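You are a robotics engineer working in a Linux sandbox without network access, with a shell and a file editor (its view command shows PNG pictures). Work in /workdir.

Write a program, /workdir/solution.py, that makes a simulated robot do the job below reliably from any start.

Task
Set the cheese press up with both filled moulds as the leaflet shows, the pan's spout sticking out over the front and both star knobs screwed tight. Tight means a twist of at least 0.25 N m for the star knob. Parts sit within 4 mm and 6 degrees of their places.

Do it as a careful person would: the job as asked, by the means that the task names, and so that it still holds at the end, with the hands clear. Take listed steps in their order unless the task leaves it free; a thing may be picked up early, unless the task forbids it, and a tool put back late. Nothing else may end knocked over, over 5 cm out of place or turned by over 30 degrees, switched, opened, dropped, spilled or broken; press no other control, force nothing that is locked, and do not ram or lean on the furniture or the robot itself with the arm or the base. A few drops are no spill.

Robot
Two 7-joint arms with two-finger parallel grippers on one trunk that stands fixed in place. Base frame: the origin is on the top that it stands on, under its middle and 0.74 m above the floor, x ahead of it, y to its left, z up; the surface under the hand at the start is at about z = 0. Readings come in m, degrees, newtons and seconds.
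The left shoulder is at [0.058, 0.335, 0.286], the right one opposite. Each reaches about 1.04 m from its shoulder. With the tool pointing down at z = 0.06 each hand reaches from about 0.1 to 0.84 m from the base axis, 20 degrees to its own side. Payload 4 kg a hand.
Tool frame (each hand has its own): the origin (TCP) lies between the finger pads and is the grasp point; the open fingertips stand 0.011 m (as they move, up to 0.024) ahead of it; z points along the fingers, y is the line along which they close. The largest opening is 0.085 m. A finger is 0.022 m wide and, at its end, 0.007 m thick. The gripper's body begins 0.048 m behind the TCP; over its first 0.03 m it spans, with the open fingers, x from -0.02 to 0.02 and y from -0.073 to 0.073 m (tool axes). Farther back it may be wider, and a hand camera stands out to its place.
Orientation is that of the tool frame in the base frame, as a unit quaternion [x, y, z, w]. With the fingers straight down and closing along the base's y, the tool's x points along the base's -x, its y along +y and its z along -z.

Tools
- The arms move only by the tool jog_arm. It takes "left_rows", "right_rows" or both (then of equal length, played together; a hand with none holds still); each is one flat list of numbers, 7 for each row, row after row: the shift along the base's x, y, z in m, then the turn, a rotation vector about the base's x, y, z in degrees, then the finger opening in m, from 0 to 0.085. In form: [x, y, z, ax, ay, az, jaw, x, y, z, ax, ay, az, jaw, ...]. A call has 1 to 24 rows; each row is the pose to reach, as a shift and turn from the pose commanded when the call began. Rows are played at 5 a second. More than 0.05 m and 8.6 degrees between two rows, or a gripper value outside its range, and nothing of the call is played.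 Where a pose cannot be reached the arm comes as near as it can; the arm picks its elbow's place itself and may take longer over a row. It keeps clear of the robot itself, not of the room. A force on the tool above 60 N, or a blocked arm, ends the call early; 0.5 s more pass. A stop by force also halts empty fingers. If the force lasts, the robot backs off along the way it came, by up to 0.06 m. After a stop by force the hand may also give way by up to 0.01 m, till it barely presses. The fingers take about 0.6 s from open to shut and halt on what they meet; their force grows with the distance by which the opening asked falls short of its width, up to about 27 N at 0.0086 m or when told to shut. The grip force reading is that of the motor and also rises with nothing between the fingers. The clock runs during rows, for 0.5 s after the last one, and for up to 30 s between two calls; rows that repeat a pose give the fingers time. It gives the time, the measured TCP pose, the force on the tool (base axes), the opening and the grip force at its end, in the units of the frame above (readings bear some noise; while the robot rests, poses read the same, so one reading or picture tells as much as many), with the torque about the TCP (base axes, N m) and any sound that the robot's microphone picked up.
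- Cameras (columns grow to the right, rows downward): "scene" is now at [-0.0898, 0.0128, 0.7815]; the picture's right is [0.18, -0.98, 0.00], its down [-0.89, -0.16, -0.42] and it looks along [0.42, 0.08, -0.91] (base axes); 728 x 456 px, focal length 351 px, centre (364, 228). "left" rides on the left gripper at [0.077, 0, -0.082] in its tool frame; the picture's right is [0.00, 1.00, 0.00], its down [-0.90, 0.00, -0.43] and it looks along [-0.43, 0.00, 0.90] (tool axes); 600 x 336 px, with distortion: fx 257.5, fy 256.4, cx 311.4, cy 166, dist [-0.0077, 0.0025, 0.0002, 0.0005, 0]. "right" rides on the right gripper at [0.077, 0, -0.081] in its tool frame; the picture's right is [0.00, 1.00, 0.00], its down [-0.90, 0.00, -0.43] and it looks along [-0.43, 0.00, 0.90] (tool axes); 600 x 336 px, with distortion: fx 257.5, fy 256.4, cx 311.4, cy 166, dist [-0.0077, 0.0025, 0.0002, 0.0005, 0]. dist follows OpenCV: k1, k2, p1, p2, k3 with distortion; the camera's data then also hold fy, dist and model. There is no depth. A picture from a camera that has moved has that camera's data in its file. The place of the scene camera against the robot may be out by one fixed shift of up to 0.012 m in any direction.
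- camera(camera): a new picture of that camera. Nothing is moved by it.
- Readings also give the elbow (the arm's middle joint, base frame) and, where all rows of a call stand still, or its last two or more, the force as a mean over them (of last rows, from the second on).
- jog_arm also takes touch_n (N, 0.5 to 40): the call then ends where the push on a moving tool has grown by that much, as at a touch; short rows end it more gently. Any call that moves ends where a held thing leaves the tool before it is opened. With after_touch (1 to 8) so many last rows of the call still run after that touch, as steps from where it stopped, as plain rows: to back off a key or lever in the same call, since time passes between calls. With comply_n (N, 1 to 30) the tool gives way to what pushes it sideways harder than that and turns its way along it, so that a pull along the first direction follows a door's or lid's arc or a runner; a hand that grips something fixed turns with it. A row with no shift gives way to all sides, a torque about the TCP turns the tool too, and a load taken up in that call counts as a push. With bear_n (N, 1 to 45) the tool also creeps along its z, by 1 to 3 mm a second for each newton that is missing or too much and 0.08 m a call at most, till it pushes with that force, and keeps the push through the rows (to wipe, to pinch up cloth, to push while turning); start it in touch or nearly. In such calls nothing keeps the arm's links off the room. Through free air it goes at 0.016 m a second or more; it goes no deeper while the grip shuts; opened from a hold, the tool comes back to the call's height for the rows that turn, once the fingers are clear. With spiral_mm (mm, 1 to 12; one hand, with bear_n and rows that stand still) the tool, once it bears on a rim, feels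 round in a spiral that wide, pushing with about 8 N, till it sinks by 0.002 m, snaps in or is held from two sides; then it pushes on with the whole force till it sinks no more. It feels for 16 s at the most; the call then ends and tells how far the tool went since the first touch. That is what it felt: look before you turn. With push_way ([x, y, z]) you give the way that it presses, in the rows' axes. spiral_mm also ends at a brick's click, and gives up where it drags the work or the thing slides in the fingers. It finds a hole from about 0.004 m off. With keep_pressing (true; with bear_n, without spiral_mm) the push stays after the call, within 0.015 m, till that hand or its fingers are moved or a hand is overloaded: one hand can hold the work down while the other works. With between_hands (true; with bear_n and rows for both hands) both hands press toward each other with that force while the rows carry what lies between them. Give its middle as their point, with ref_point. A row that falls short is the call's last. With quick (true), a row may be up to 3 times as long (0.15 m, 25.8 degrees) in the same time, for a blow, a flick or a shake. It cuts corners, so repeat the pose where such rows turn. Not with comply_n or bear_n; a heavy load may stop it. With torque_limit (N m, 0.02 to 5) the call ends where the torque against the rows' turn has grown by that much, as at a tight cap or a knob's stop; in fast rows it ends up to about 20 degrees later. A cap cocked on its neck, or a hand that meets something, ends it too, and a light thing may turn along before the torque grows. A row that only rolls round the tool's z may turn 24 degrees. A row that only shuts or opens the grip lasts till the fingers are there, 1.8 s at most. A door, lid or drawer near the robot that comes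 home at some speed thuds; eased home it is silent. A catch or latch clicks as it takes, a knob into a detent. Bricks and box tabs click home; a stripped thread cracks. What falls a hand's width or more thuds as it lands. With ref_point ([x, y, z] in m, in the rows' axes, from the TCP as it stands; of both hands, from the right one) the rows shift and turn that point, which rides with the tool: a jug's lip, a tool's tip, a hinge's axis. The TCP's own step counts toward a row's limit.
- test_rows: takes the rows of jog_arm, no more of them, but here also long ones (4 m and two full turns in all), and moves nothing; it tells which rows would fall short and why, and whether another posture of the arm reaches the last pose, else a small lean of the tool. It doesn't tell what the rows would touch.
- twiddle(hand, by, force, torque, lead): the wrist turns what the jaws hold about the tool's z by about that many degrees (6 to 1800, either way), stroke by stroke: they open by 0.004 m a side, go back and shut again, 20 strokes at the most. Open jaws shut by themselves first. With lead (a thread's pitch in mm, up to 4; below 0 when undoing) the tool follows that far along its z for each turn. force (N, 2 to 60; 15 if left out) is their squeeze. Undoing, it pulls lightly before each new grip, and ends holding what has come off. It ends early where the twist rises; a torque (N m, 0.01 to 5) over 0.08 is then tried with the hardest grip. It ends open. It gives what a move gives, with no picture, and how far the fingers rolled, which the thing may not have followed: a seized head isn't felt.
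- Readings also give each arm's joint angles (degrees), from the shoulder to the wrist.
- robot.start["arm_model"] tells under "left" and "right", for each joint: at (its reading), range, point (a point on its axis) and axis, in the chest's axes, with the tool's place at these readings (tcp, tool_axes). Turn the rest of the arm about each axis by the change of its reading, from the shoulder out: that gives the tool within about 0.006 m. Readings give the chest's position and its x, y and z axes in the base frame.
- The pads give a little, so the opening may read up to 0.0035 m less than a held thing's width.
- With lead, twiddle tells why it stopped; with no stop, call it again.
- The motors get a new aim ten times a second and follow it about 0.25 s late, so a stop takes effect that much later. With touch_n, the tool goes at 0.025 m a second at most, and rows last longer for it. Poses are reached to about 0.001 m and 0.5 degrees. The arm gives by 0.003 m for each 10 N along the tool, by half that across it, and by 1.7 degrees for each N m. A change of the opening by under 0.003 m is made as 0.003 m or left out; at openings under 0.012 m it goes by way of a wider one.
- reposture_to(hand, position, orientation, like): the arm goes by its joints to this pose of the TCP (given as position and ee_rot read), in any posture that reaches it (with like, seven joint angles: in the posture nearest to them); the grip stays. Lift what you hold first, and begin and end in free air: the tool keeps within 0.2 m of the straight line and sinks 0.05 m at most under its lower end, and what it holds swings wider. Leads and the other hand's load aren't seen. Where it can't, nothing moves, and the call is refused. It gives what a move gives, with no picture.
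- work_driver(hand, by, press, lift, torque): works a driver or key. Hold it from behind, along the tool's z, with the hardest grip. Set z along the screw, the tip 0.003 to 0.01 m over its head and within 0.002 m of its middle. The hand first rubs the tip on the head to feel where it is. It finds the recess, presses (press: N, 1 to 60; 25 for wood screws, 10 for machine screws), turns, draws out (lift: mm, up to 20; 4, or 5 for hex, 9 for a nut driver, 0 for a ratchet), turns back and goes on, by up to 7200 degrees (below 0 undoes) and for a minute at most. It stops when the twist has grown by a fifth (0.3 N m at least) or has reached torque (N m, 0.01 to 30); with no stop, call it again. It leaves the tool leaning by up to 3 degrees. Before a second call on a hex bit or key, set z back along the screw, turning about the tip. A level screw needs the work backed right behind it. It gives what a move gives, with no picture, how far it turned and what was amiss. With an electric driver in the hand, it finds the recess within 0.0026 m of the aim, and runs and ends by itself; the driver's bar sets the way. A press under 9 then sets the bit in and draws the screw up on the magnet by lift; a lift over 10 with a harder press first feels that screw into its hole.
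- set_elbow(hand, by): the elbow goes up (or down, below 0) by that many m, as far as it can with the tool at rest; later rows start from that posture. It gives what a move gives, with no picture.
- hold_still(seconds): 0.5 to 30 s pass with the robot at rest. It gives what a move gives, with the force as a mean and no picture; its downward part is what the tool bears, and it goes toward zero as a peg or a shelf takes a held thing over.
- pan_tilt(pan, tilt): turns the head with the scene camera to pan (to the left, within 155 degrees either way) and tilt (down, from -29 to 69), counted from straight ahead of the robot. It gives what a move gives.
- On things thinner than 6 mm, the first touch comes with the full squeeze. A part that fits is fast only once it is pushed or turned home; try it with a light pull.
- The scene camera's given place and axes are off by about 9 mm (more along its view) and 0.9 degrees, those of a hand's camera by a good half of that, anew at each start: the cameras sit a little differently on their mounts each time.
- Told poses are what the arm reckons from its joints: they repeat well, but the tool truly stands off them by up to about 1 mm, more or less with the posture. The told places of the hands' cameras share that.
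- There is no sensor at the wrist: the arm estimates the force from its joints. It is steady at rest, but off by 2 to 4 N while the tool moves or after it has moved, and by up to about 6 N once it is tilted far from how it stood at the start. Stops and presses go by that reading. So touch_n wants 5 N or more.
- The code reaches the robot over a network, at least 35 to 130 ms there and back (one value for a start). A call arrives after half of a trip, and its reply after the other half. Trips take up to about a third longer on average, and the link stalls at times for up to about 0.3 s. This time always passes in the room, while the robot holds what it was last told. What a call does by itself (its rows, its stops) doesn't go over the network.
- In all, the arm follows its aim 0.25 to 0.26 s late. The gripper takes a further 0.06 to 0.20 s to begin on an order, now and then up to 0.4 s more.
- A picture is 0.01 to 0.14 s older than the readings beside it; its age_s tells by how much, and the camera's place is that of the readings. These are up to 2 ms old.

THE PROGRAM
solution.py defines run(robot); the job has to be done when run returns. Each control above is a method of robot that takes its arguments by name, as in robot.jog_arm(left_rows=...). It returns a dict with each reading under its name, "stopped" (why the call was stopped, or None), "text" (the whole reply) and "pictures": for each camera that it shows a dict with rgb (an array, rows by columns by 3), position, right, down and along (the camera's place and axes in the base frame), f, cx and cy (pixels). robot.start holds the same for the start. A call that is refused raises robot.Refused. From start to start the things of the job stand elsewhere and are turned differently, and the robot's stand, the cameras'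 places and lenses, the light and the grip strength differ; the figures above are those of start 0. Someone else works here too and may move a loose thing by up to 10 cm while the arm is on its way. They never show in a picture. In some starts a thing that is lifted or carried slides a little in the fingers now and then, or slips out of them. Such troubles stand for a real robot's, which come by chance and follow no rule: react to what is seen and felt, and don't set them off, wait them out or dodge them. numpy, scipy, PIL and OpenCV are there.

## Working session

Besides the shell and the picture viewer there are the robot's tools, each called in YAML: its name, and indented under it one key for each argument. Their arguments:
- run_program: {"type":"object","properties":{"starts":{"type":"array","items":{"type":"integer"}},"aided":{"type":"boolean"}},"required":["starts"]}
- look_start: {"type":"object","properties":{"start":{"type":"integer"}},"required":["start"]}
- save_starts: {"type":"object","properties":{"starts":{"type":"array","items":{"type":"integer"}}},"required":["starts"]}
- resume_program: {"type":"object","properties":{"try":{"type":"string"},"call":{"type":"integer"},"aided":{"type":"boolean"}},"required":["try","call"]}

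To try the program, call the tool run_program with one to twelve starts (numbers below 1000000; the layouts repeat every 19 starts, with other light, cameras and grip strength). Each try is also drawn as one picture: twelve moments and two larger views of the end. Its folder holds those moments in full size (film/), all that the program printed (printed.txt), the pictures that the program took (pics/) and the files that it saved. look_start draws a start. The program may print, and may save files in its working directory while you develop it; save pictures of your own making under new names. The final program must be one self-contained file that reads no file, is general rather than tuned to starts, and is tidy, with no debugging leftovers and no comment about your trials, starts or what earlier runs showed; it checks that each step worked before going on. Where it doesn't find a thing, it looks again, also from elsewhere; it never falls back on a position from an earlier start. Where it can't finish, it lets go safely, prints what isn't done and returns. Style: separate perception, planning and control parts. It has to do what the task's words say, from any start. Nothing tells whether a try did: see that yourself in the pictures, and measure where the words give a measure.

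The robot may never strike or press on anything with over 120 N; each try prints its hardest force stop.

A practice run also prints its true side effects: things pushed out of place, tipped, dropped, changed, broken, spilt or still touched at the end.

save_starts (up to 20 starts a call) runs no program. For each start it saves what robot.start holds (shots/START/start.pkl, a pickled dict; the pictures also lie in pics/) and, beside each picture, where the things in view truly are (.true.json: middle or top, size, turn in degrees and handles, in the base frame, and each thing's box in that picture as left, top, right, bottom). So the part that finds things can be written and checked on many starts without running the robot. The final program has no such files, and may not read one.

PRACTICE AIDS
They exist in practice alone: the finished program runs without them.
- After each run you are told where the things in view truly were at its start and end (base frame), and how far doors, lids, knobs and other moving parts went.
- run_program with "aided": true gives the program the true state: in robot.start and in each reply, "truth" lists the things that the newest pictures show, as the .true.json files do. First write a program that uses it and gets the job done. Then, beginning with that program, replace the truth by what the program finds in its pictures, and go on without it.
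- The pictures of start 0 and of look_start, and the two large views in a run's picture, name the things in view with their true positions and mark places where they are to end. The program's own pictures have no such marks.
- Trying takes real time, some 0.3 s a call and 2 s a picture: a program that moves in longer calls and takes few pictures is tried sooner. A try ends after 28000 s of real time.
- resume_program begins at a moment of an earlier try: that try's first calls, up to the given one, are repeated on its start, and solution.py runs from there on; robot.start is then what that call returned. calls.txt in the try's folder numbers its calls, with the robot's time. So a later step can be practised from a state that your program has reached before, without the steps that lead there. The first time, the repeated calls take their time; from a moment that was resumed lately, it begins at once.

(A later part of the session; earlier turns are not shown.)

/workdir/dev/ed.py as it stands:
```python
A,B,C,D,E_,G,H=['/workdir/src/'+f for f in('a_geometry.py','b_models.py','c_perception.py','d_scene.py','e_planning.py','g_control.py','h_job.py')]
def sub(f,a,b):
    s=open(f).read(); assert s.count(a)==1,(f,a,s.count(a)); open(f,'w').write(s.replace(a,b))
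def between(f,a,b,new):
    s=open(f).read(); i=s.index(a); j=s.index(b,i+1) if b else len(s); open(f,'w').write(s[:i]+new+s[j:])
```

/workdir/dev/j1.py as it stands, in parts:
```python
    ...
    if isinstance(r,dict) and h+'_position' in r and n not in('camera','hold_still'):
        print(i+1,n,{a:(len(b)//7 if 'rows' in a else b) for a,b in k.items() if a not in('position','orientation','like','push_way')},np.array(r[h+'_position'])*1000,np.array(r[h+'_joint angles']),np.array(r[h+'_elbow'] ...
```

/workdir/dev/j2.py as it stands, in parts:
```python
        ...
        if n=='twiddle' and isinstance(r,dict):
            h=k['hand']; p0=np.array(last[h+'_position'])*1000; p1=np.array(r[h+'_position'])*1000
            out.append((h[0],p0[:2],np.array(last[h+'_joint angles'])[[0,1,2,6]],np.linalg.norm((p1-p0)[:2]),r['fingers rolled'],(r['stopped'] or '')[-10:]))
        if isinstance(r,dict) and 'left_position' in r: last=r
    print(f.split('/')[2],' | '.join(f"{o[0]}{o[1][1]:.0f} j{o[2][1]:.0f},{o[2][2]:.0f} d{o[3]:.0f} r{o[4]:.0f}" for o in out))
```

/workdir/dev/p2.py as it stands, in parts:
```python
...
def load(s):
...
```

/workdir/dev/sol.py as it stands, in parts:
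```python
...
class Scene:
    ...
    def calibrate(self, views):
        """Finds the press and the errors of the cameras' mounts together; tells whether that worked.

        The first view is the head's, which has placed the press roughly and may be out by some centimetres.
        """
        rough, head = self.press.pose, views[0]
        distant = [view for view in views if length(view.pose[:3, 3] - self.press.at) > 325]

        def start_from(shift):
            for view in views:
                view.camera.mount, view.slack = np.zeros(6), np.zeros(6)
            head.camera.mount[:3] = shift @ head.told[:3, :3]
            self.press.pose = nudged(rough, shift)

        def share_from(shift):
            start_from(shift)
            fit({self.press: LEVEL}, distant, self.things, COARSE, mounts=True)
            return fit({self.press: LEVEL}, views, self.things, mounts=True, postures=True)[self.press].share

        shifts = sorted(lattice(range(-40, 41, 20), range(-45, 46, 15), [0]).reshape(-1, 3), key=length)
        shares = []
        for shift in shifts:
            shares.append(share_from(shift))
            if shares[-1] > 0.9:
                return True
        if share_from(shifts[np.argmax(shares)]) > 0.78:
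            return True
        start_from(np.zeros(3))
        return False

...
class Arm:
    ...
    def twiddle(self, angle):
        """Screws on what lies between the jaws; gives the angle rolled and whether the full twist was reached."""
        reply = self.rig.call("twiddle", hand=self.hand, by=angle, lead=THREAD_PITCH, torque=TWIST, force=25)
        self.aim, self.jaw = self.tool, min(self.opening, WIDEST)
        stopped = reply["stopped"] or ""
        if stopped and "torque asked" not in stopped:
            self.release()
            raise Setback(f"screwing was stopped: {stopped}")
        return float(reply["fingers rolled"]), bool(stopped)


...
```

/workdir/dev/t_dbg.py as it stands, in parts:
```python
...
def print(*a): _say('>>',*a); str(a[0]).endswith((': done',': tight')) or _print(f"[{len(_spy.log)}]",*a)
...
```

```bash
cd /workdir/dev; python - <<'EOF'
from ed import *
sub(D,"if shares[-1] > 0.9:","if shares[-1] > 0.86:")
import pickle,numpy as np
for s in (125,127,129,133):
    L=pickle.load(open(f'/workdir/runs/028_start{s}/log.pkl','rb')); last=None; print(s)
    for i,(n,k,r) in enumerate(L):
        if n=='twiddle' and (k['by']<100 or r['stopped']):
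            h=k['hand']; yaw=lambda r:round(np.degrees(2*np.arctan2(r[h+'_ee_rot'][1],r[h+'_ee_rot'][0]))%360)
            print(' ',i,h[0],k['by'],k['torque'],'rolled',r['fingers rolled'],r['strokes'],bool(r['stopped']),'dt',round(r['time_s']-last['time_s'],1),'yaw',yaw(last),'->',yaw(r),'Mz',last[h+'_moment'][2],r[h+'_moment'][2],'w',r[h+'_gripper_width'],'z',last[h+'_position'][2],r[h+'_position'][2])
        if isinstance(r,dict) and 'left_position' in r: last=r
L=pickle.load(open(f'/workdir/runs/028_start131/log.pkl','rb'))
for n,k,r in L[166:170]: print(n,{a:(np.round(b[:7],3).tolist(),len(b)//7) if 'rows' in a else b for a,b in k.items()}, r if not isinstance(r,dict) else r.get('stopped'))
EOF
cat t_knob.py | head -40
```

```text
125
  617 r 720 0.46 rolled 610.0 6 True dt 57.4 yaw 45 -> 29 Mz -0.14 -0.14 w 0.0701 z 0.1797 0.1798
  620 r 30 0.46 rolled 30.0 1 False dt 5.6 yaw 29 -> 359 Mz -0.13 0.02 w 0.0703 z 0.1777 0.1775
  624 r 720 0.46 rolled 30.0 2 True dt 14.7 yaw 359 -> 23 Mz -0.13 -0.06 w 0.0684 z 0.1771 0.1774
  628 r 30 0.46 rolled 30.0 1 False dt 6.1 yaw 23 -> 353 Mz -0.1 -0.07 w 0.0703 z 0.1784 0.178
  632 r 720 0.46 rolled 1.0 2 True dt 12.1 yaw 353 -> 353 Mz -0.06 -0.16 w 0.0691 z 0.1776 0.1774
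  634 r 30 0.46 rolled 1.0 2 True dt 12.1 yaw 353 -> 352 Mz -0.1 0.03 w 0.0684 z 0.1783 0.1774
  654 l 720 0.46 rolled 611.0 6 True dt 56.8 yaw 330 -> 243 Mz 0.01 0.03 w 0.0679 z 0.1796 0.1794
  657 l 30 0.46 rolled 1.0 2 True dt 12.1 yaw 243 -> 240 Mz -0.09 -0.13 w 0.0679 z 0.1783 0.1789
  677 r 40 0.3 rolled 1.0 2 True dt 11.9 yaw 45 -> 44 Mz 0.0 -0.03 w 0.0701 z 0.1768 0.1767
  687 l 40 0.3 rolled 20.0 2 True dt 12.6 yaw 330 -> 309 Mz 0.16 -0.28 w 0.0713 z 0.1771 0.1781
127
  578 r 720 0.46 rolled 618.0 6 True dt 59.4 yaw 30 -> 311 Mz 0.13 -0.06 w 0.0699 z 0.1794 0.1785
  580 r 30 0.46 rolled 1.0 2 True dt 11.9 yaw 311 -> 310 Mz -0.06 -0.04 w 0.0681 z 0.1787 0.1792
  600 l 720 0.46 rolled 609.0 6 True dt 56.7 yaw 315 -> 237 Mz 0.12 -0.09 w 0.0707 z 0.1804 0.1781
  603 l 30 0.46 rolled 1.0 2 True dt 12.6 yaw 237 -> 229 Mz -0.01 -0.02 w 0.0676 z 0.1781 0.1782
  623 r 40 0.3 rolled 1.0 2 True dt 12.1 yaw 30 -> 24 Mz 0.13 -0.1 w 0.0697 z 0.1764 0.1766
  633 l 40 0.3 rolled 7.0 2 True dt 12.5 yaw 315 -> 303 Mz -0.02 0.05 w 0.0707 z 0.1772 0.1773
129
  596 r 720 0.46 rolled 609.0 6 True dt 57.5 yaw 45 -> 30 Mz 0.1 0.08 w 0.0693 z 0.1789 0.1779
  600 r 30 0.46 rolled 1.0 2 True dt 12.0 yaw 30 -> 30 Mz 0.14 0.1 w 0.0696 z 0.1777 0.1773
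  620 l 720 0.46 rolled 611.0 6 True dt 56.6 yaw 330 -> 253 Mz 0.18 0.05 w 0.0696 z 0.1797 0.1782
  624 l 30 0.46 rolled 1.0 2 True dt 12.1 yaw 253 -> 251 Mz -0.05 0.05 w 0.0679 z 0.1785 0.1795
  644 r 40 0.3 rolled 2.0 2 True dt 12.0 yaw 45 -> 42 Mz 0.31 -0.02 w 0.0696 z 0.1767 0.1765
  654 l 40 0.3 rolled 1.0 2 True dt 12.6 yaw 330 -> 327 Mz 0.19 0.06 w 0.0696 z 0.1767 0.177
133
  582 r 720 0.46 rolled 600.0 6 True dt 57.4 yaw 45 -> 31 Mz 0.13 -0.09 w 0.0696 z 0.1796 0.1781
  586 r 30 0.46 rolled 1.0 2 True dt 12.2 yaw 32 -> 24 Mz -0.07 -0.02 w 0.0689 z 0.1779 0.1779
  606 l 720 0.46 rolled 610.0 6 True dt 56.6 yaw 315 -> 240 Mz 0.18 0.04 w 0.0689 z 0.1799 0.1798
  611 l 30 0.46 rolled 1.0 2 True dt 12.0 yaw 240 -> 239 Mz 0.07 0.1 w 0.0677 z 0.1783 0.1785
  631 r 40 0.3 rolled 0.0 2 True dt 12.3 yaw 45 -> 44 Mz -0.04 -0.11 w 0.0708 z 0.1769 0.1766
  640 l 40 0.3 rolled 1.0 2 True dt 12.2 yaw 315 -> 313 Mz 0.19 0.09 w 0.0689 z 0.1772 0.1776
camera {'camera': 'scene'} None
jog_arm {'right_rows': ([0.0, 0.0, 0.0, 0.0, 0.0, 0.0, 0.0], 1)} None
test_rows {'right_rows': ([0.0, 0.0, 0.0, -0.0, 0.0, -0.0, 0.0], 3)} None
jog_arm {'right_rows': ([0.016, 0.002, 0.007, -6.011, -2.833, 5.557, 0.0], 7)} ('refused', 'row 1 steps farther than a row can; nothing moved')

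_steps=leaflet_steps
def leaflet_steps(): return _steps()[6:]
_tighten=Job.tighten
def _probe(J,seat):
    _tighten(J,seat)
    knob=seat.part; _print('knob z',knob.at.round(1),_err(knob))
    arm=min(J.arms.values(), key=lambda arm: apart(arm.tool, knob.pose))
    J.reach_round(arm,knob)
    def m():
        J.rig.call('hold_still',seconds=0.5); return arm.reading('moment')[2]
    m0=m(); arm.set_jaw(0.0); out=[m()]; start=arm.aim
    for a in (1,2,3,4,5,6,8,10,12,15,18,22,26,30,40):
        arm.go(nudged(start,turn=UP*a)); out.append(m())
    _print('w',round(arm.opening,1),'m0',m0,'undo',' '.join(f'{x:.2f}' for x in out))
    out=[]
    for a in (30,22,16,12,8,4,0,-3,-6,-9,-12):
        arm.go(nudged(start,turn=UP*a)); out.append(m())
    _print('redo',' '.join(f'{x:.2f}' for x in out))
    arm.set_jaw(62.); arm.go(raised(arm.aim,70),step=16)
Job.tighten=_probe
```

```bash
cd /workdir; ls; ls dev | head -80; wc -l src/*.py; cat src/g_control.py
```

```text
dev
pics
runs
shots
solution.py
src
start0
v
an.py
base.py
build.py
c1.py
e1.py
e2.py
e3.py
e4.py
e5.py
e6.py
e7.py
e8.py
ed.py
j1.py
j2.py
j3.py
j4.py
j5.py
k1.py
k2.py
m1.py
m2.py
m3.py
m4.py
meas.py
mk_resume.py
mont.py
p1.py
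p2.py
p3.py
p4.py
p5.py
p6.py
p7.py
q1.py
q2.py
q3.py
q4.py
q5.py
q6.py
q7.py
rp.py
showlog.py
sol.py
t_check.py
t_dbg.py
t_drop.py
t_knob.py
t_state.py
t_survey.py
tj.py
tools.py
x1.npy
   237 src/a_geometry.py
   358 src/b_models.py
   296 src/c_perception.py
   307 src/d_scene.py
   446 src/e_planning.py
   227 src/g_control.py
   465 src/h_job.py
  2336 total
# ======================================================================================
# Control
# ======================================================================================

TOUCH = 7.0
THREAD_PITCH = 1.5
TWIST = 0.46


class Impasse(Exception):
    """The job cannot be finished."""


class Setback(Exception):
    """A step did not work out; it may be tried again."""


class OutOfReach(Setback):
    """An arm cannot get to where it should."""


class Loss(Setback):
    """A part is not where it was thought to be."""

    def __init__(self, part, message):
        super().__init__(message)
        self.part = part


class Rig:
    """The robot, with its newest readings."""

    def __init__(self, robot):
        self.robot, self.readings = robot, robot.start
        self.cameras = {name: Camera() for name in ("scene", *HANDS)}
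        self.arms = {hand: Arm(self, hand) for hand in HANDS}

    def ask(self, control, **arguments):
        try:
            return getattr(self.robot, control)(**arguments)
        except self.robot.Refused as refusal:
            raise Setback(f"{control} was refused: {refusal}") from refusal

    def call(self, control, **arguments):
        self.readings = self.ask(control, **arguments)
        return self.readings

    def view_of(self, name, picture):
        solids = list(ROBOT_STAND)
        for hand, arm in self.arms.items():
            shape = finger_solids(arm.opening) if hand == name else hand_solids(arm.opening)
            solids += [solid.moved(arm.tool) for solid in shape] + arm_solids(hand, arm.elbow, arm.tool)
        return View(self.cameras[name], picture, solids)

    def look(self, name):
        self.call("hold_still", seconds=0.5)
        return self.view_of(name, self.ask("camera", camera=name)["pictures"][name])


class Arm:
    """One arm. `aim` is the pose and `jaw` the opening that it was last told to take."""

    def __init__(self, rig, hand):
        self.rig, self.hand = rig, hand
        self.aim, self.jaw = self.tool, min(self.opening, WIDEST)
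        self.load = self.grip = self.least_opening = None

    def reading(self, name):
        return np.array(self.rig.readings[f"{self.hand}_{name}"], float)

    @property
    def tool(self):
        pose = frame(self.reading("position") * 1000)
        pose[:3, :3] = Rotation.from_quat(self.reading("ee_rot")).as_matrix()
        return pose

    @property
    def opening(self):
        return float(self.reading("gripper_width")) * 1000

    @property
    def elbow(self):
        return self.reading("elbow") * 1000

    @property
    def parked(self):
        return length(self.tool[:3, 3] - parking(self.hand)[:3, 3]) < 20

    @property
    def place(self):
        """The place of the aim, wound as the wrist is."""
        roll = -HANDS[self.hand] * self.reading("joint angles")[6]
        return place_of(self.hand, self.aim, np.clip(roll, -120, 120))

    def _rows(self, tools):
        rows, previous = [], np.zeros(3)
        for tool in tools:
            turn = turn_between(self.aim, tool)
            previous = min(turn, turn - 360 * unit(turn), key=lambda choice: length(choice - previous))
            rows += [*(tool[:3, 3] - self.aim[:3, 3]) / 1000, *previous, self.jaw / 1000]
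        return {f"{self.hand}_rows": [float(number) for number in rows]}

    def play(self, tools, **options):
        """Runs through poses; tells whether a touch ended that. Any other stop, and a lost load, is a Setback."""
        for first in range(0, len(tools), 24):
            batch = tools[first : first + 24]
            stopped = self.rig.call("jog_arm", **self._rows(batch), **options)["stopped"] or ""
            self.aim = self.tool if stopped or "bear_n" in options else batch[-1]
            if self.load:
                self._check_load("left the tool" in stopped)
            if "asked" in stopped:
                return True
            if stopped:
                raise Setback(f"the {self.hand} arm was stopped: {stopped}")
        return False

    def _check_load(self, gone):
        part = self.load
        part.pose = self.tool @ self.grip
        if gone or self.opening < THINNEST:
            self.release()
            raise Loss(part, f"the {part.kind.name} slipped out of the {self.hand} hand")
        if self.opening < self.least_opening:
            self.least_opening = 0.0
            raise Setback(f"the {part.kind.name} has turned in the {self.hand} hand")

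    def reaches(self, way):
        places = np.vstack([in_between(a, b, 250, 60) for a, b in itertools.pairwise(way)])
        try:
            return "every row is in reach" in self.rig.ask("test_rows", **self._rows(tool_frames(places[:24])))["text"]
        except Setback:
            return False

    def follow(self, way):
        """Goes along a way, with a moment's rest at each corner, so as not to cut it."""
        step, turn = (26, 6) if self.load else (44, 8)
        places = []
        for start, end in itertools.pairwise(way):
            if np.abs(end - start).max() > 0.05:
                places += places[-1:] + list(in_between(start, end, step, turn))
        if places:
            self.play(tool_frames(np.array(places)))

    def go(self, tool, step=20.0, **options):
        """Goes straight to a nearby pose, by the shortest turn; tells whether a touch ended that."""
        start, end = self.place, place_of(self.hand, tool)
        end[3] = start[3] + wrapped(end[3] - start[3])
        return self.play(tool_frames(in_between(start, end, step, 6)), **options)

    def settle(self, tool):
        """Goes to a nearby pose and takes out what the arm then still lacks."""
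        self.go(tool)
        for _ in range(2):
            if length(self.tool[:3, 3] - tool[:3, 3]) < 0.45 and length(turn_between(self.tool, tool)) < 0.25:
                break
            self.aim = self.tool
            self.go(tool)

    def straighten(self):
        """Brings the elbow back over the shoulder; for use at the parking place."""
        if abs(self.reading("joint angles")[2]) > 20:
            self.rig.call(
                "reposture_to",
                hand=self.hand,
                position=(self.aim[:3, 3] / 1000).tolist(),
                orientation=Rotation.from_matrix(self.aim[:3, :3]).as_quat().tolist(),
                like=[-50, 9, 0, 99, 0, 73, 0],
            )
            self.aim = self.tool

    def set_jaw(self, opening):
        if opening != self.jaw:
            self.jaw = opening
            self.play([self.aim])

    def lower(self, tool):
        """Goes down to a pose, but stops at a touch; gives the height that is then left."""
        self.go(tool, step=5.0, touch_n=TOUCH)
        return self.tool[2, 3] - tool[2, 3]

    def feel_in(self, width):
        """Feels round for the hole that the load has missed, and lets it sink in."""
        self.rig.call("jog_arm", **self._rows([self.aim] * 2), bear_n=TOUCH, spiral_mm=width, push_way=(-UP).tolist())
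        self.aim = self.tool
        self.play([self.aim])

    def draw(self, shift):
        """Draws along what the fingertips touch, bearing lightly on it."""
        self.go(nudged(self.aim, shift), step=5.0, bear_n=TOUCH - 1, push_way=(-UP).tolist())

    def take(self, part, grasp):
        """Shuts the fingers on a part and checks the width that they find."""
        self.set_jaw(0.0)
        if not grasp.widths[0] < self.opening < grasp.widths[1]:
            width = self.opening
            self.set_jaw(grasp.opening)
            raise Loss(part, f"the {self.hand} hand found {width:.0f} mm instead of the {part.kind.name}")
        self.load, self.grip, self.least_opening = part, inverse(grasp.pose), 0.5 * self.opening

    def release(self, opening=None):
        self.load = None
        self.set_jaw(opening or min(self.opening + 14, WIDEST))

    def turn_load(self, angle):
        """Turns the load about its own axis while bearing lightly on it."""
        start = self.aim @ self.grip
        angles = np.linspace(0, angle, int(abs(angle) / 7.5) + 2)[1:]
        self.play([start @ frame(yaw=angle) @ inverse(self.grip) for angle in angles[:24]], bear_n=4)

    def load_is_fast(self):
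        """Tries the load with a light pull."""
        start = self.aim
        self.go(raised(start, 1.0))
        fast = self.go(raised(start, 7.0), step=1.0, touch_n=TOUCH - 1)
        self.aim = self.tool
        self.go(start, step=2.0)
        return fast

    def twiddle(self, angle):
        """Screws on what lies between the jaws; gives the angle rolled and whether the full twist was reached."""
        reply = self.rig.call("twiddle", hand=self.hand, by=angle, lead=THREAD_PITCH, torque=TWIST, force=25)
        self.aim, self.jaw = self.tool, min(self.opening, WIDEST)
        stopped = reply["stopped"] or ""
        if stopped and "torque asked" not in stopped:
            self.release()
            raise Setback(f"screwing was stopped: {stopped}")
        return float(reply["fingers rolled"]), bool(stopped)
```

```bash
cd /workdir; cat src/h_job.py
```

```text
# ======================================================================================
# The job
# ======================================================================================


class Workplace:
    """Moves the hands about among the things on the table, and looks at those."""

    def __init__(self, robot):
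        self.rig, self.scene = Rig(robot), Scene()
        self.arms = self.rig.arms
        self.unknown = [box(*WORK_AREA, (0, POST_TOP))]

    def other(self, arm):
        return next(other for other in self.arms.values() if other is not arm)

    def obstacles(self, *ignored):
        things = [solid for thing in self.scene.without(*ignored) for solid in thing.solids]
        return ROBOT_STAND + self.unknown + self.scene.room() + things

    def relief(self, *ignored, beside=None):
        """All that a hand has to keep clear of; `beside` is the arm that stays where it is."""
        solids = self.obstacles(*ignored)
        if beside:
            solids += [solid.moved(beside.tool) for solid in hand_solids(beside.opening)]
            solids += [] if beside.parked else arm_solids(beside.hand, beside.elbow, beside.tool)
        return Relief(solids)

    def travel(self, arm, tool):
        hull = hand_skin(round(arm.opening))
        if arm.load:
            hull = np.vstack([hull, Thing(arm.load.kind, arm.grip).skin(8)])
        relief = self.relief(arm.load, beside=self.other(arm))
        arm.aim = arm.tool
        for way in routes(arm.hand, arm.place, place_of(arm.hand, tool), hull, relief, bool(arm.load))[:8]:
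            if arm.reaches(way):
                return arm.follow(way)
        raise OutOfReach(f"the {arm.hand} hand has no way to {tool[:3, 3].round()}")

    def park(self, arm):
        if not arm.parked:
            self.travel(arm, parking(arm.hand))
            arm.straighten()

    def look_at(self, arm, target, distance, wish=None, slant=5):
        """Takes a picture of a point with a hand's camera; a list with the view, or an empty one."""
        relief = self.relief(beside=self.other(arm))
        tool = viewpoint(arm.hand, np.array(target, float), distance, slant, relief, wish)
        if tool is None:
            return []
        try:
            self.travel(arm, tool)
        except OutOfReach:
            return []
        arm.set_jaw(WIDEST)
        return [self.rig.look(arm.hand)]

    def survey(self, shift=(0, 0)):
        """Pictures of the whole table and of the press, with all three cameras."""
        for arm in self.arms.values():
            self.park(arm)
        views = [self.rig.look("scene")]
        for hand, side in HANDS.items():
            arm, middle = self.arms[hand], self.scene.press.at + UP * 30
            end = middle + (0, side * 120, 0)
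            for x, y in ((270, 470), (570, 450), (520, 130)):
                views += self.look_at(arm, (x + shift[0], side * y + shift[1], 0), 430)
            for target, distance, roll in ((middle, 330, 90), (end, 262, 70), (end, 262, -20), (middle, 300, -100)):
                views += self.look_at(arm, target, distance, with_roll(hand, roll))
            views += self.look_at(arm, (170, side * 110, 0), 400)
            self.park(arm)
        return views

    def study(self, point, distance):
        """Pictures of one spot from above, from two sides and from the head."""
        arm = self.arms["left" if point[1] > 0 else "right"]
        self.park(self.other(arm))
        rolls = sorted((-100, 0, 100), key=lambda roll: roll * np.sign(roll_of(arm.hand, arm.tool)), reverse=True)
        views = [self.rig.look("scene")]
        for roll in rolls:
            views += self.look_at(arm, point, distance, with_roll(arm.hand, roll), 38 if roll else 5)
        return views + [self.rig.look("scene")]

    def get_to_know(self):
        """Finds the press, calibrates the cameras on it, and finds the other things."""
        pictures = self.rig.robot.start["pictures"]
        first_views = [self.rig.view_of(name, pictures[name]) for name in self.rig.cameras if name in pictures]
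        self.scene.get_bearings(first_views)
        for arm in self.arms.values():
            self.park(arm)
        for pan, tilt in ((None, None), (0, 62), (30, 62), (-30, 62)):
            if tilt:
                self.rig.call("pan_tilt", pan=pan, tilt=tilt)
            if self.scene.get_bearings([self.rig.look("scene")]):
                views = self.survey()
                if self.scene.calibrate(views):
                    self.scene.take_stock(views)
                    self.scene.refine(views)
                    self.unknown = []
                    return
        raise Impasse("the press is nowhere to be seen")

    def hunt(self, kind, last_pose=None):
        """Looks for one more part of a kind: round where it last was, then all over the table."""
        views = []
        if last_pose is not None:
            spot = np.array([*last_pose[:2, 3], min(last_pose[2, 3], 60)])
            for distance, radius, least in ((300, 170, 0.58), (420, 320, 0.54)):
                views += self.study(spot, distance)
                if self.scene.find_any_way(kind, views, around(spot, radius), least, last_pose):
                    return
        for shift, least in (((0, 0), 0.5), ((-60, 70), 0.42)):
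            views += self.survey(shift)
            if self.scene.find_any_way(kind, views, WORK_AREA, least, last_pose):
                return
        raise Impasse(f"a {kind.name} is nowhere to be seen")


class Job:
    """Brings the parts to their seats, one after the other."""

    TRIES_PER_SEAT = 8

    def __init__(self, robot):
        self.place = Workplace(robot)
        self.rig, self.scene, self.arms = self.place.rig, self.place.scene, self.place.arms
        self.seats = leaflet_steps()
        self.missing, self.mishaps = [], []

    @property
    def seated(self):
        return [seat.part for seat in self.seats if seat.part]

    def loose(self, kind):
        return [part for part in self.scene.of_kind(kind) if part not in self.seated]

    def next_step(self):
        """The step that is due and its seat, or None. The knobs are tightened only when both are on."""
        steps = [(self.serve, seat) for seat in self.seats if not seat.done]
        steps += [(self.tighten, seat) for seat in self.seats if seat.kind is KNOB and not seat.tight]
        return steps[0] if steps else None

    def work(self):
        setbacks = {seat: 0 for seat in self.seats}
        while due := self.next_step():
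            step, seat = due
            try:
                self.free_hands()
                if self.place.unknown:
                    self.place.get_to_know()
                while self.missing:
                    self.place.hunt(self.missing[-1].kind, self.missing[-1].pose)
                    self.missing.pop()
                step(seat)
            except Setback as setback:
                print(f"{seat.kind.name}: {setback}")
                setbacks[seat] += 1
                if setbacks[seat] >= self.TRIES_PER_SEAT:
                    raise Impasse(f"the {seat.kind.name} was tried too often") from setback
                if isinstance(setback, Loss):
                    self.write_off(setback.part)

    def write_off(self, part):
        """Notes that a part has to be looked for."""
        self.scene.forget(part)
        self.missing.append(part)
        for seat in self.seats:
            if seat.part is part:
                seat.part, seat.done, seat.tight = None, False, False

    def free_hands(self):
        """Puts down what a hand still holds, and lifts the hands out of the things."""
        for arm in self.arms.values():
            if arm.load:
                try:
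                    self.put_aside(arm)
                except Loss as loss:
                    self.write_off(loss.part)
            if arm.tool[2, 3] < 200:
                arm.aim = arm.tool
                arm.go(raised(arm.aim, min(70, 210 - arm.tool[2, 3])))

    def serve(self, seat):
        if not seat.part and not self.loose(seat.kind):
            self.place.hunt(seat.kind)
        if not seat.part:
            seat.part = next((part for part in self.loose(seat.kind) if seat.holds(part, self.scene.press)), None)
        if not seat.part:
            transfer = self.plan(seat)
            arm = self.fetch(transfer)
            if apart(transfer.goal, seat.pose(self.scene.press)) > 10:
                self.put_down(arm, transfer.goal)
            elif seat.kind is KNOB:
                self.start_thread(arm, seat, transfer)
            else:
                self.set_in(arm, seat, transfer)
        if seat.kind is KNOB:
            self.run_down(seat)
        seat.done = True
        print(f"{seat.kind.name}: done")

    # ---- Taking a part ---------------------------------------------------------------

    def plan(self, seat):
        """The loose part that suits a seat best, and how to bring it there, or else to a place on the way.

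        A part that has strayed on to the press goes first.
        """
        parts = self.loose(seat.kind)
        strays = [part for part in parts if part.at[2] > 20 and apart(part.pose, self.scene.press.pose) < PRESS.size
                  and not any(other.kind is part.kind and other.holds(part, self.scene.press) for other in self.seats)]
        parts = strays or parts
        kind, screwing, goal = seat.kind, seat.kind is KNOB, seat.pose(self.scene.press)
        reliefs = {part: self.place.relief(part) for part in parts}
        choices = [way for part in parts if tilt_of(part.pose) < 40 for way in
                   transfers(part, grasps(kind, screwing), goal, kind.spins, reliefs[part], self.mishaps, screwing)]
        choices = choices or [way for part in parts for way in stagings(part, reliefs[part], self.mishaps)]
        if not choices:
            self.draw_out(parts[0])
        return min(choices, key=lambda way: way.cost + apart(way.part.pose, way.goal) / 500)

    def draw_out(self, part):
        """Draws a part that cannot be pinched into the open and gives it up, so that it is looked for anew."""
        if not self.scene.confirm(part, self.place.study(part.at, 260)):
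            raise Loss(part, "it is not where it was")
        drag = plan_drag(part, self.place.obstacles(part))
        if not drag:
            raise Loss(part, "there is no way to take it")
        arm, end = self.arms[drag.hand], nudged(drag.start, drag.shift)
        self.place.park(self.place.other(arm))
        arm.set_jaw(0.0)
        self.place.travel(arm, backed(drag.start, 110))
        arm.go(backed(drag.start, 20))
        arm.go(backed(drag.start, -4), step=4.0, touch_n=TOUCH)
        arm.draw(drag.shift)
        for tool in (end, backed(end, 110)):
            arm.go(tool)
        part.pose = nudged(part.pose, drag.shift)
        raise Loss(part, "it was drawn out to be taken anew")

    def fetch(self, transfer):
        part, arm, grasp = transfer.part, self.arms[transfer.hand], transfer.grasp
        self.place.park(self.place.other(arm))
        planned = part.pose
        self.place.travel(arm, raised(planned @ grasp.pose, 110))
        arm.set_jaw(grasp.opening)
        views = []
        for height in (110, clear_of(part, grasp) + 12):
            arm.settle(raised(part.pose @ grasp.pose, height))
            views.append(self.rig.look(arm.hand))
            if not self.scene.confirm(part, views[-1:], views[:-1]):
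                raise Loss(part, "it is not where it was")
            if apart(part.pose, planned) > 6:
                raise Setback("it has been moved")
        views.append(self.rig.look("scene"))
        if self.scene.has_shifted(part, views[1:]):
            raise Loss(part, "it has been pushed along")
        self.scene.review(views, self.scene.without(part, *self.seated))
        take = part.pose @ grasp.pose
        if not clearance(self.place.relief(part), take, grasp.opening):
            raise Setback("something is in the fingers' way")
        arm.settle(raised(take, height - 6))
        self.mishaps.append(take)
        if arm.lower(take) > 2.0:
            raise Loss(part, "the fingers met something on their way down")
        arm.take(part, grasp)
        self.mishaps.pop()
        return arm

    # ---- Putting it in its place -----------------------------------------------------

    def line_up(self, arm, seat, goal, closely):
        """Brings the load over its seat and measures both; gives the tool's pose that would seat it.

        The other hand's camera helps if it is to be done closely, or if the load has slid.
        """
        part = arm.load
        hover = raised(goal, seat.mouth - seat.z + 16)
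        self.place.travel(arm, hover @ inverse(arm.grip))
        fixed = [self.scene.press, *self.seated]
        views = [self.rig.look(arm.hand), self.rig.look("scene")]
        correction, _ = (self.scene.anchor(view, fixed) for view in views)
        tool = correction @ arm.tool
        seen = self.scene.fit_held(part, views, tool, arm.grip)
        slide = inverse(tool @ arm.grip) @ part.pose
        if closely or part.kind in (BEAM, KNOB) or not seen or length(slide[:3, 3]) > 2 or tilt_of(slide) > 2.5:
            for view in self.side_view(arm):
                self.scene.anchor(view, fixed)
                seen = self.scene.fit_held(part, [*views, view], tool, arm.grip)
            if not seen:
                raise Setback("it does not sit in the fingers as it should")
        arm.grip = inverse(tool) @ part.pose
        if part.kind.round or part.kind is KNOB:
            goal = frame(goal[:3, 3], yaw_of(part.pose))
        return inverse(correction) @ goal @ inverse(arm.grip)

    def look_over(self, arm, part):
        """Pictures of a part that a hand has just left: from where the hand is, from above, and from the head."""
        views = [self.rig.look(arm.hand)]
        views += self.place.look_at(arm, part.at, 270, with_roll(arm.hand, roll_of(arm.hand, arm.tool)))
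        views.append(self.rig.look("scene"))
        for view in views:
            self.scene.anchor(view, [self.scene.press, *(other for other in self.seated if other is not part)])
        return views

    def side_view(self, arm):
        """A picture of an arm's load with the camera of the other hand, which then gets out of the way."""
        helper, part = self.place.other(arm), arm.load
        ends = carry(part.pose, [(s * POST_X * (part.kind is BEAM), 0, 0) for s in SIDES])
        target = max(ends, key=lambda end: end[1] * HANDS[helper.hand])
        skin = part.skin(8, grown=1)
        hand = [solid.moved(arm.tool) for solid in hand_solids(arm.opening)]
        wish = with_sight(skin[(length(skin - target) < 70) & ~within(skin, hand)], hand)
        for distance in (250, 310, 370):
            if views := self.place.look_at(helper, target, distance, wish, 55):
                break
        self.place.park(helper)
        return views

    def set_in(self, arm, seat, transfer):
        part, depth = arm.load, seat.mouth - seat.z
        for attempt in range(3):
            put = self.line_up(arm, seat, transfer.goal, closely=attempt > 0)
            arm.settle(raised(put, depth + 4))
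            left = arm.lower(raised(put, 0.3))
            if left > 2.0:
                arm.feel_in(3)
                left = arm.tool[2, 3] - put[2, 3]
            if left < 2.0:
                break
            arm.go(raised(put, depth + 16), step=8)
        else:
            raise Setback("it does not go in")
        arm.release(transfer.grasp.opening)
        part.pose = frame((*part.at[:2], seat.z), yaw_of(part.pose))
        arm.go(raised(arm.aim, 80), step=16)
        if not self.scene.confirm(part, self.look_over(arm, part)) or not seat.holds(part, self.scene.press):
            raise Loss(part, "it does not sit in its place")
        seat.part = part

    def put_down(self, arm, goal):
        """Sets the load on the table and gives it up, so that it is looked for and taken anew."""
        put = goal @ inverse(arm.grip)
        self.place.travel(arm, raised(put, 20))
        arm.lower(raised(put, -16))
        self.let_go(arm)

    def put_aside(self, arm):
        """Puts the load on a free spot, or else straight down."""
        part = arm.load
        relief = self.place.relief(part)
        for spot, spin in itertools.product(resting_places(part, relief), (0, 45, -45, 90, -90)):
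            goal = spot @ frame(yaw=yaw_of(part.pose) + spin)
            put = goal @ inverse(arm.grip)
            if strain(arm.hand, put) < 1.5 and clearance(relief, put, min(arm.opening + 14, WIDEST)):
                with contextlib.suppress(OutOfReach):
                    self.put_down(arm, goal)
        arm.lower(raised(arm.aim, -part.skin(20)[:, 2].min() - 5))
        self.let_go(arm)

    @staticmethod
    def let_go(arm):
        part = arm.load
        arm.release()
        raise Loss(part, "it was put down to be taken anew")

    # ---- The knobs -------------------------------------------------------------------

    def start_thread(self, arm, seat, transfer):
        part = arm.load
        for attempt in range(3):
            put = self.line_up(arm, seat, transfer.goal, closely=attempt > 0)
            arm.settle(raised(put, seat.mouth - seat.z + 4))
            if arm.lower(raised(put, 3)) > seat.mouth - seat.z - 2.6:
                arm.feel_in(3)
            arm.turn_load(-175)
            if arm.load_is_fast():
                break
            arm.go(raised(arm.aim, 16), step=8)
        else:
            raise Setback("it does not catch the thread")
        arm.release(transfer.grasp.opening)
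        part.pose = frame((*seat.pose(self.scene.press)[:2, 3], seat.mouth - 2), yaw_of(part.pose))
        seat.part = part

    def run_down(self, seat):
        """Screws a knob on till it is close over its washer."""
        for _ in range(4):
            angle = (seat.part.at[2] - seat.z - 1.5) / THREAD_PITCH * 360
            if angle < 90 or self.screw(seat, min(angle, 720))[1]:
                break

    def tighten(self, seat):
        """Screws a knob down till it takes the full twist twice, and sees that it sits on its washer."""
        knob, stops = seat.part, 0
        for _ in range(10):
            arm, stopped = self.screw(seat, 30 if stops else 720)
            stops = stops + 1 if stopped else 0
            if stops == 2:
                break
        else:
            raise Loss(knob, "it does not get tight")
        self.inspect(arm, knob)
        if abs(knob.at[2] - seat.z) > 2.5:
            raise Loss(knob, "it does not sit on its washer")
        seat.tight = True
        print(f"{seat.kind.name}: tight")

    def screw(self, seat, angle):
        """Turns a knob on its rod; gives the arm that did it, and whether the knob took the full twist."""
        knob = seat.part
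        arm = self.reach_round(knob)
        try:
            rolled, stopped = arm.twiddle(angle)
        except Setback:
            self.inspect(arm, knob)
            raise
        knob.pose = raised(knob.pose, max(-rolled / 360 * THREAD_PITCH, seat.z - knob.at[2]))
        return arm, stopped

    def inspect(self, arm, knob):
        """Lifts a hand off a knob and sees how high that sits on its rod."""
        arm.go(raised(arm.aim, 70), step=16)
        guesses = [frame(knob.at + UP * rise, spin) for rise in (0, 5, -3) for spin in (0, 24, 48)]
        seen, match = best_fit(KNOB, guesses, self.look_over(arm, knob), self.scene.without(knob), ON_THREAD)
        if not match.good:
            raise Loss(knob, "it is not on its rod")
        knob.pose = seen.pose

    def reach_round(self, knob):
        """Brings open fingers round a knob on its rod; gives their arm."""
        arm = min(self.arms.values(), key=lambda arm: apart(arm.tool, knob.pose))
        over = frame(knob.at + UP * KNOB_DEPTH, yaw_of(arm.tool @ DOWN)) @ DOWN
        if apart(arm.tool, over) > 5 or arm.opening < 50:
            hand, over = screwing_pose(knob)
            arm = self.arms[hand]
            self.place.park(self.place.other(arm))
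            self.place.travel(arm, raised(over, 50))
        arm.set_jaw(max(arm.jaw, 62.0))
        arm.settle(raised(over, max(arm.tool[2, 3] - over[2, 3], 0)))
        if arm.tool[2, 3] > over[2, 3] + 1 and arm.lower(over) > 3:
            raise Loss(knob, "the fingers do not get round it")
        return arm

    def leave(self):
        """Lets go safely, takes the hands away, and tells what is not done."""
        for step in (self.free_hands, *(functools.partial(self.place.park, arm) for arm in self.arms.values())):
            try:
                step()
            except Setback as setback:
                print(f"While leaving: {setback}")
        undone = [seat.kind.name for seat in self.seats if not seat.done]
        undone += ["tightening a knob" for seat in self.seats if seat.kind is KNOB and not seat.tight]
        print("Not done: " + ", ".join(undone) if undone else "The press is set up.")


def run(robot):
    job = Job(robot)
    try:
        job.work()
    except Exception as reason:  # Whatever went wrong, the hands have to let go and get clear.
        print(f"Giving up: {reason}")
    job.leave()
```

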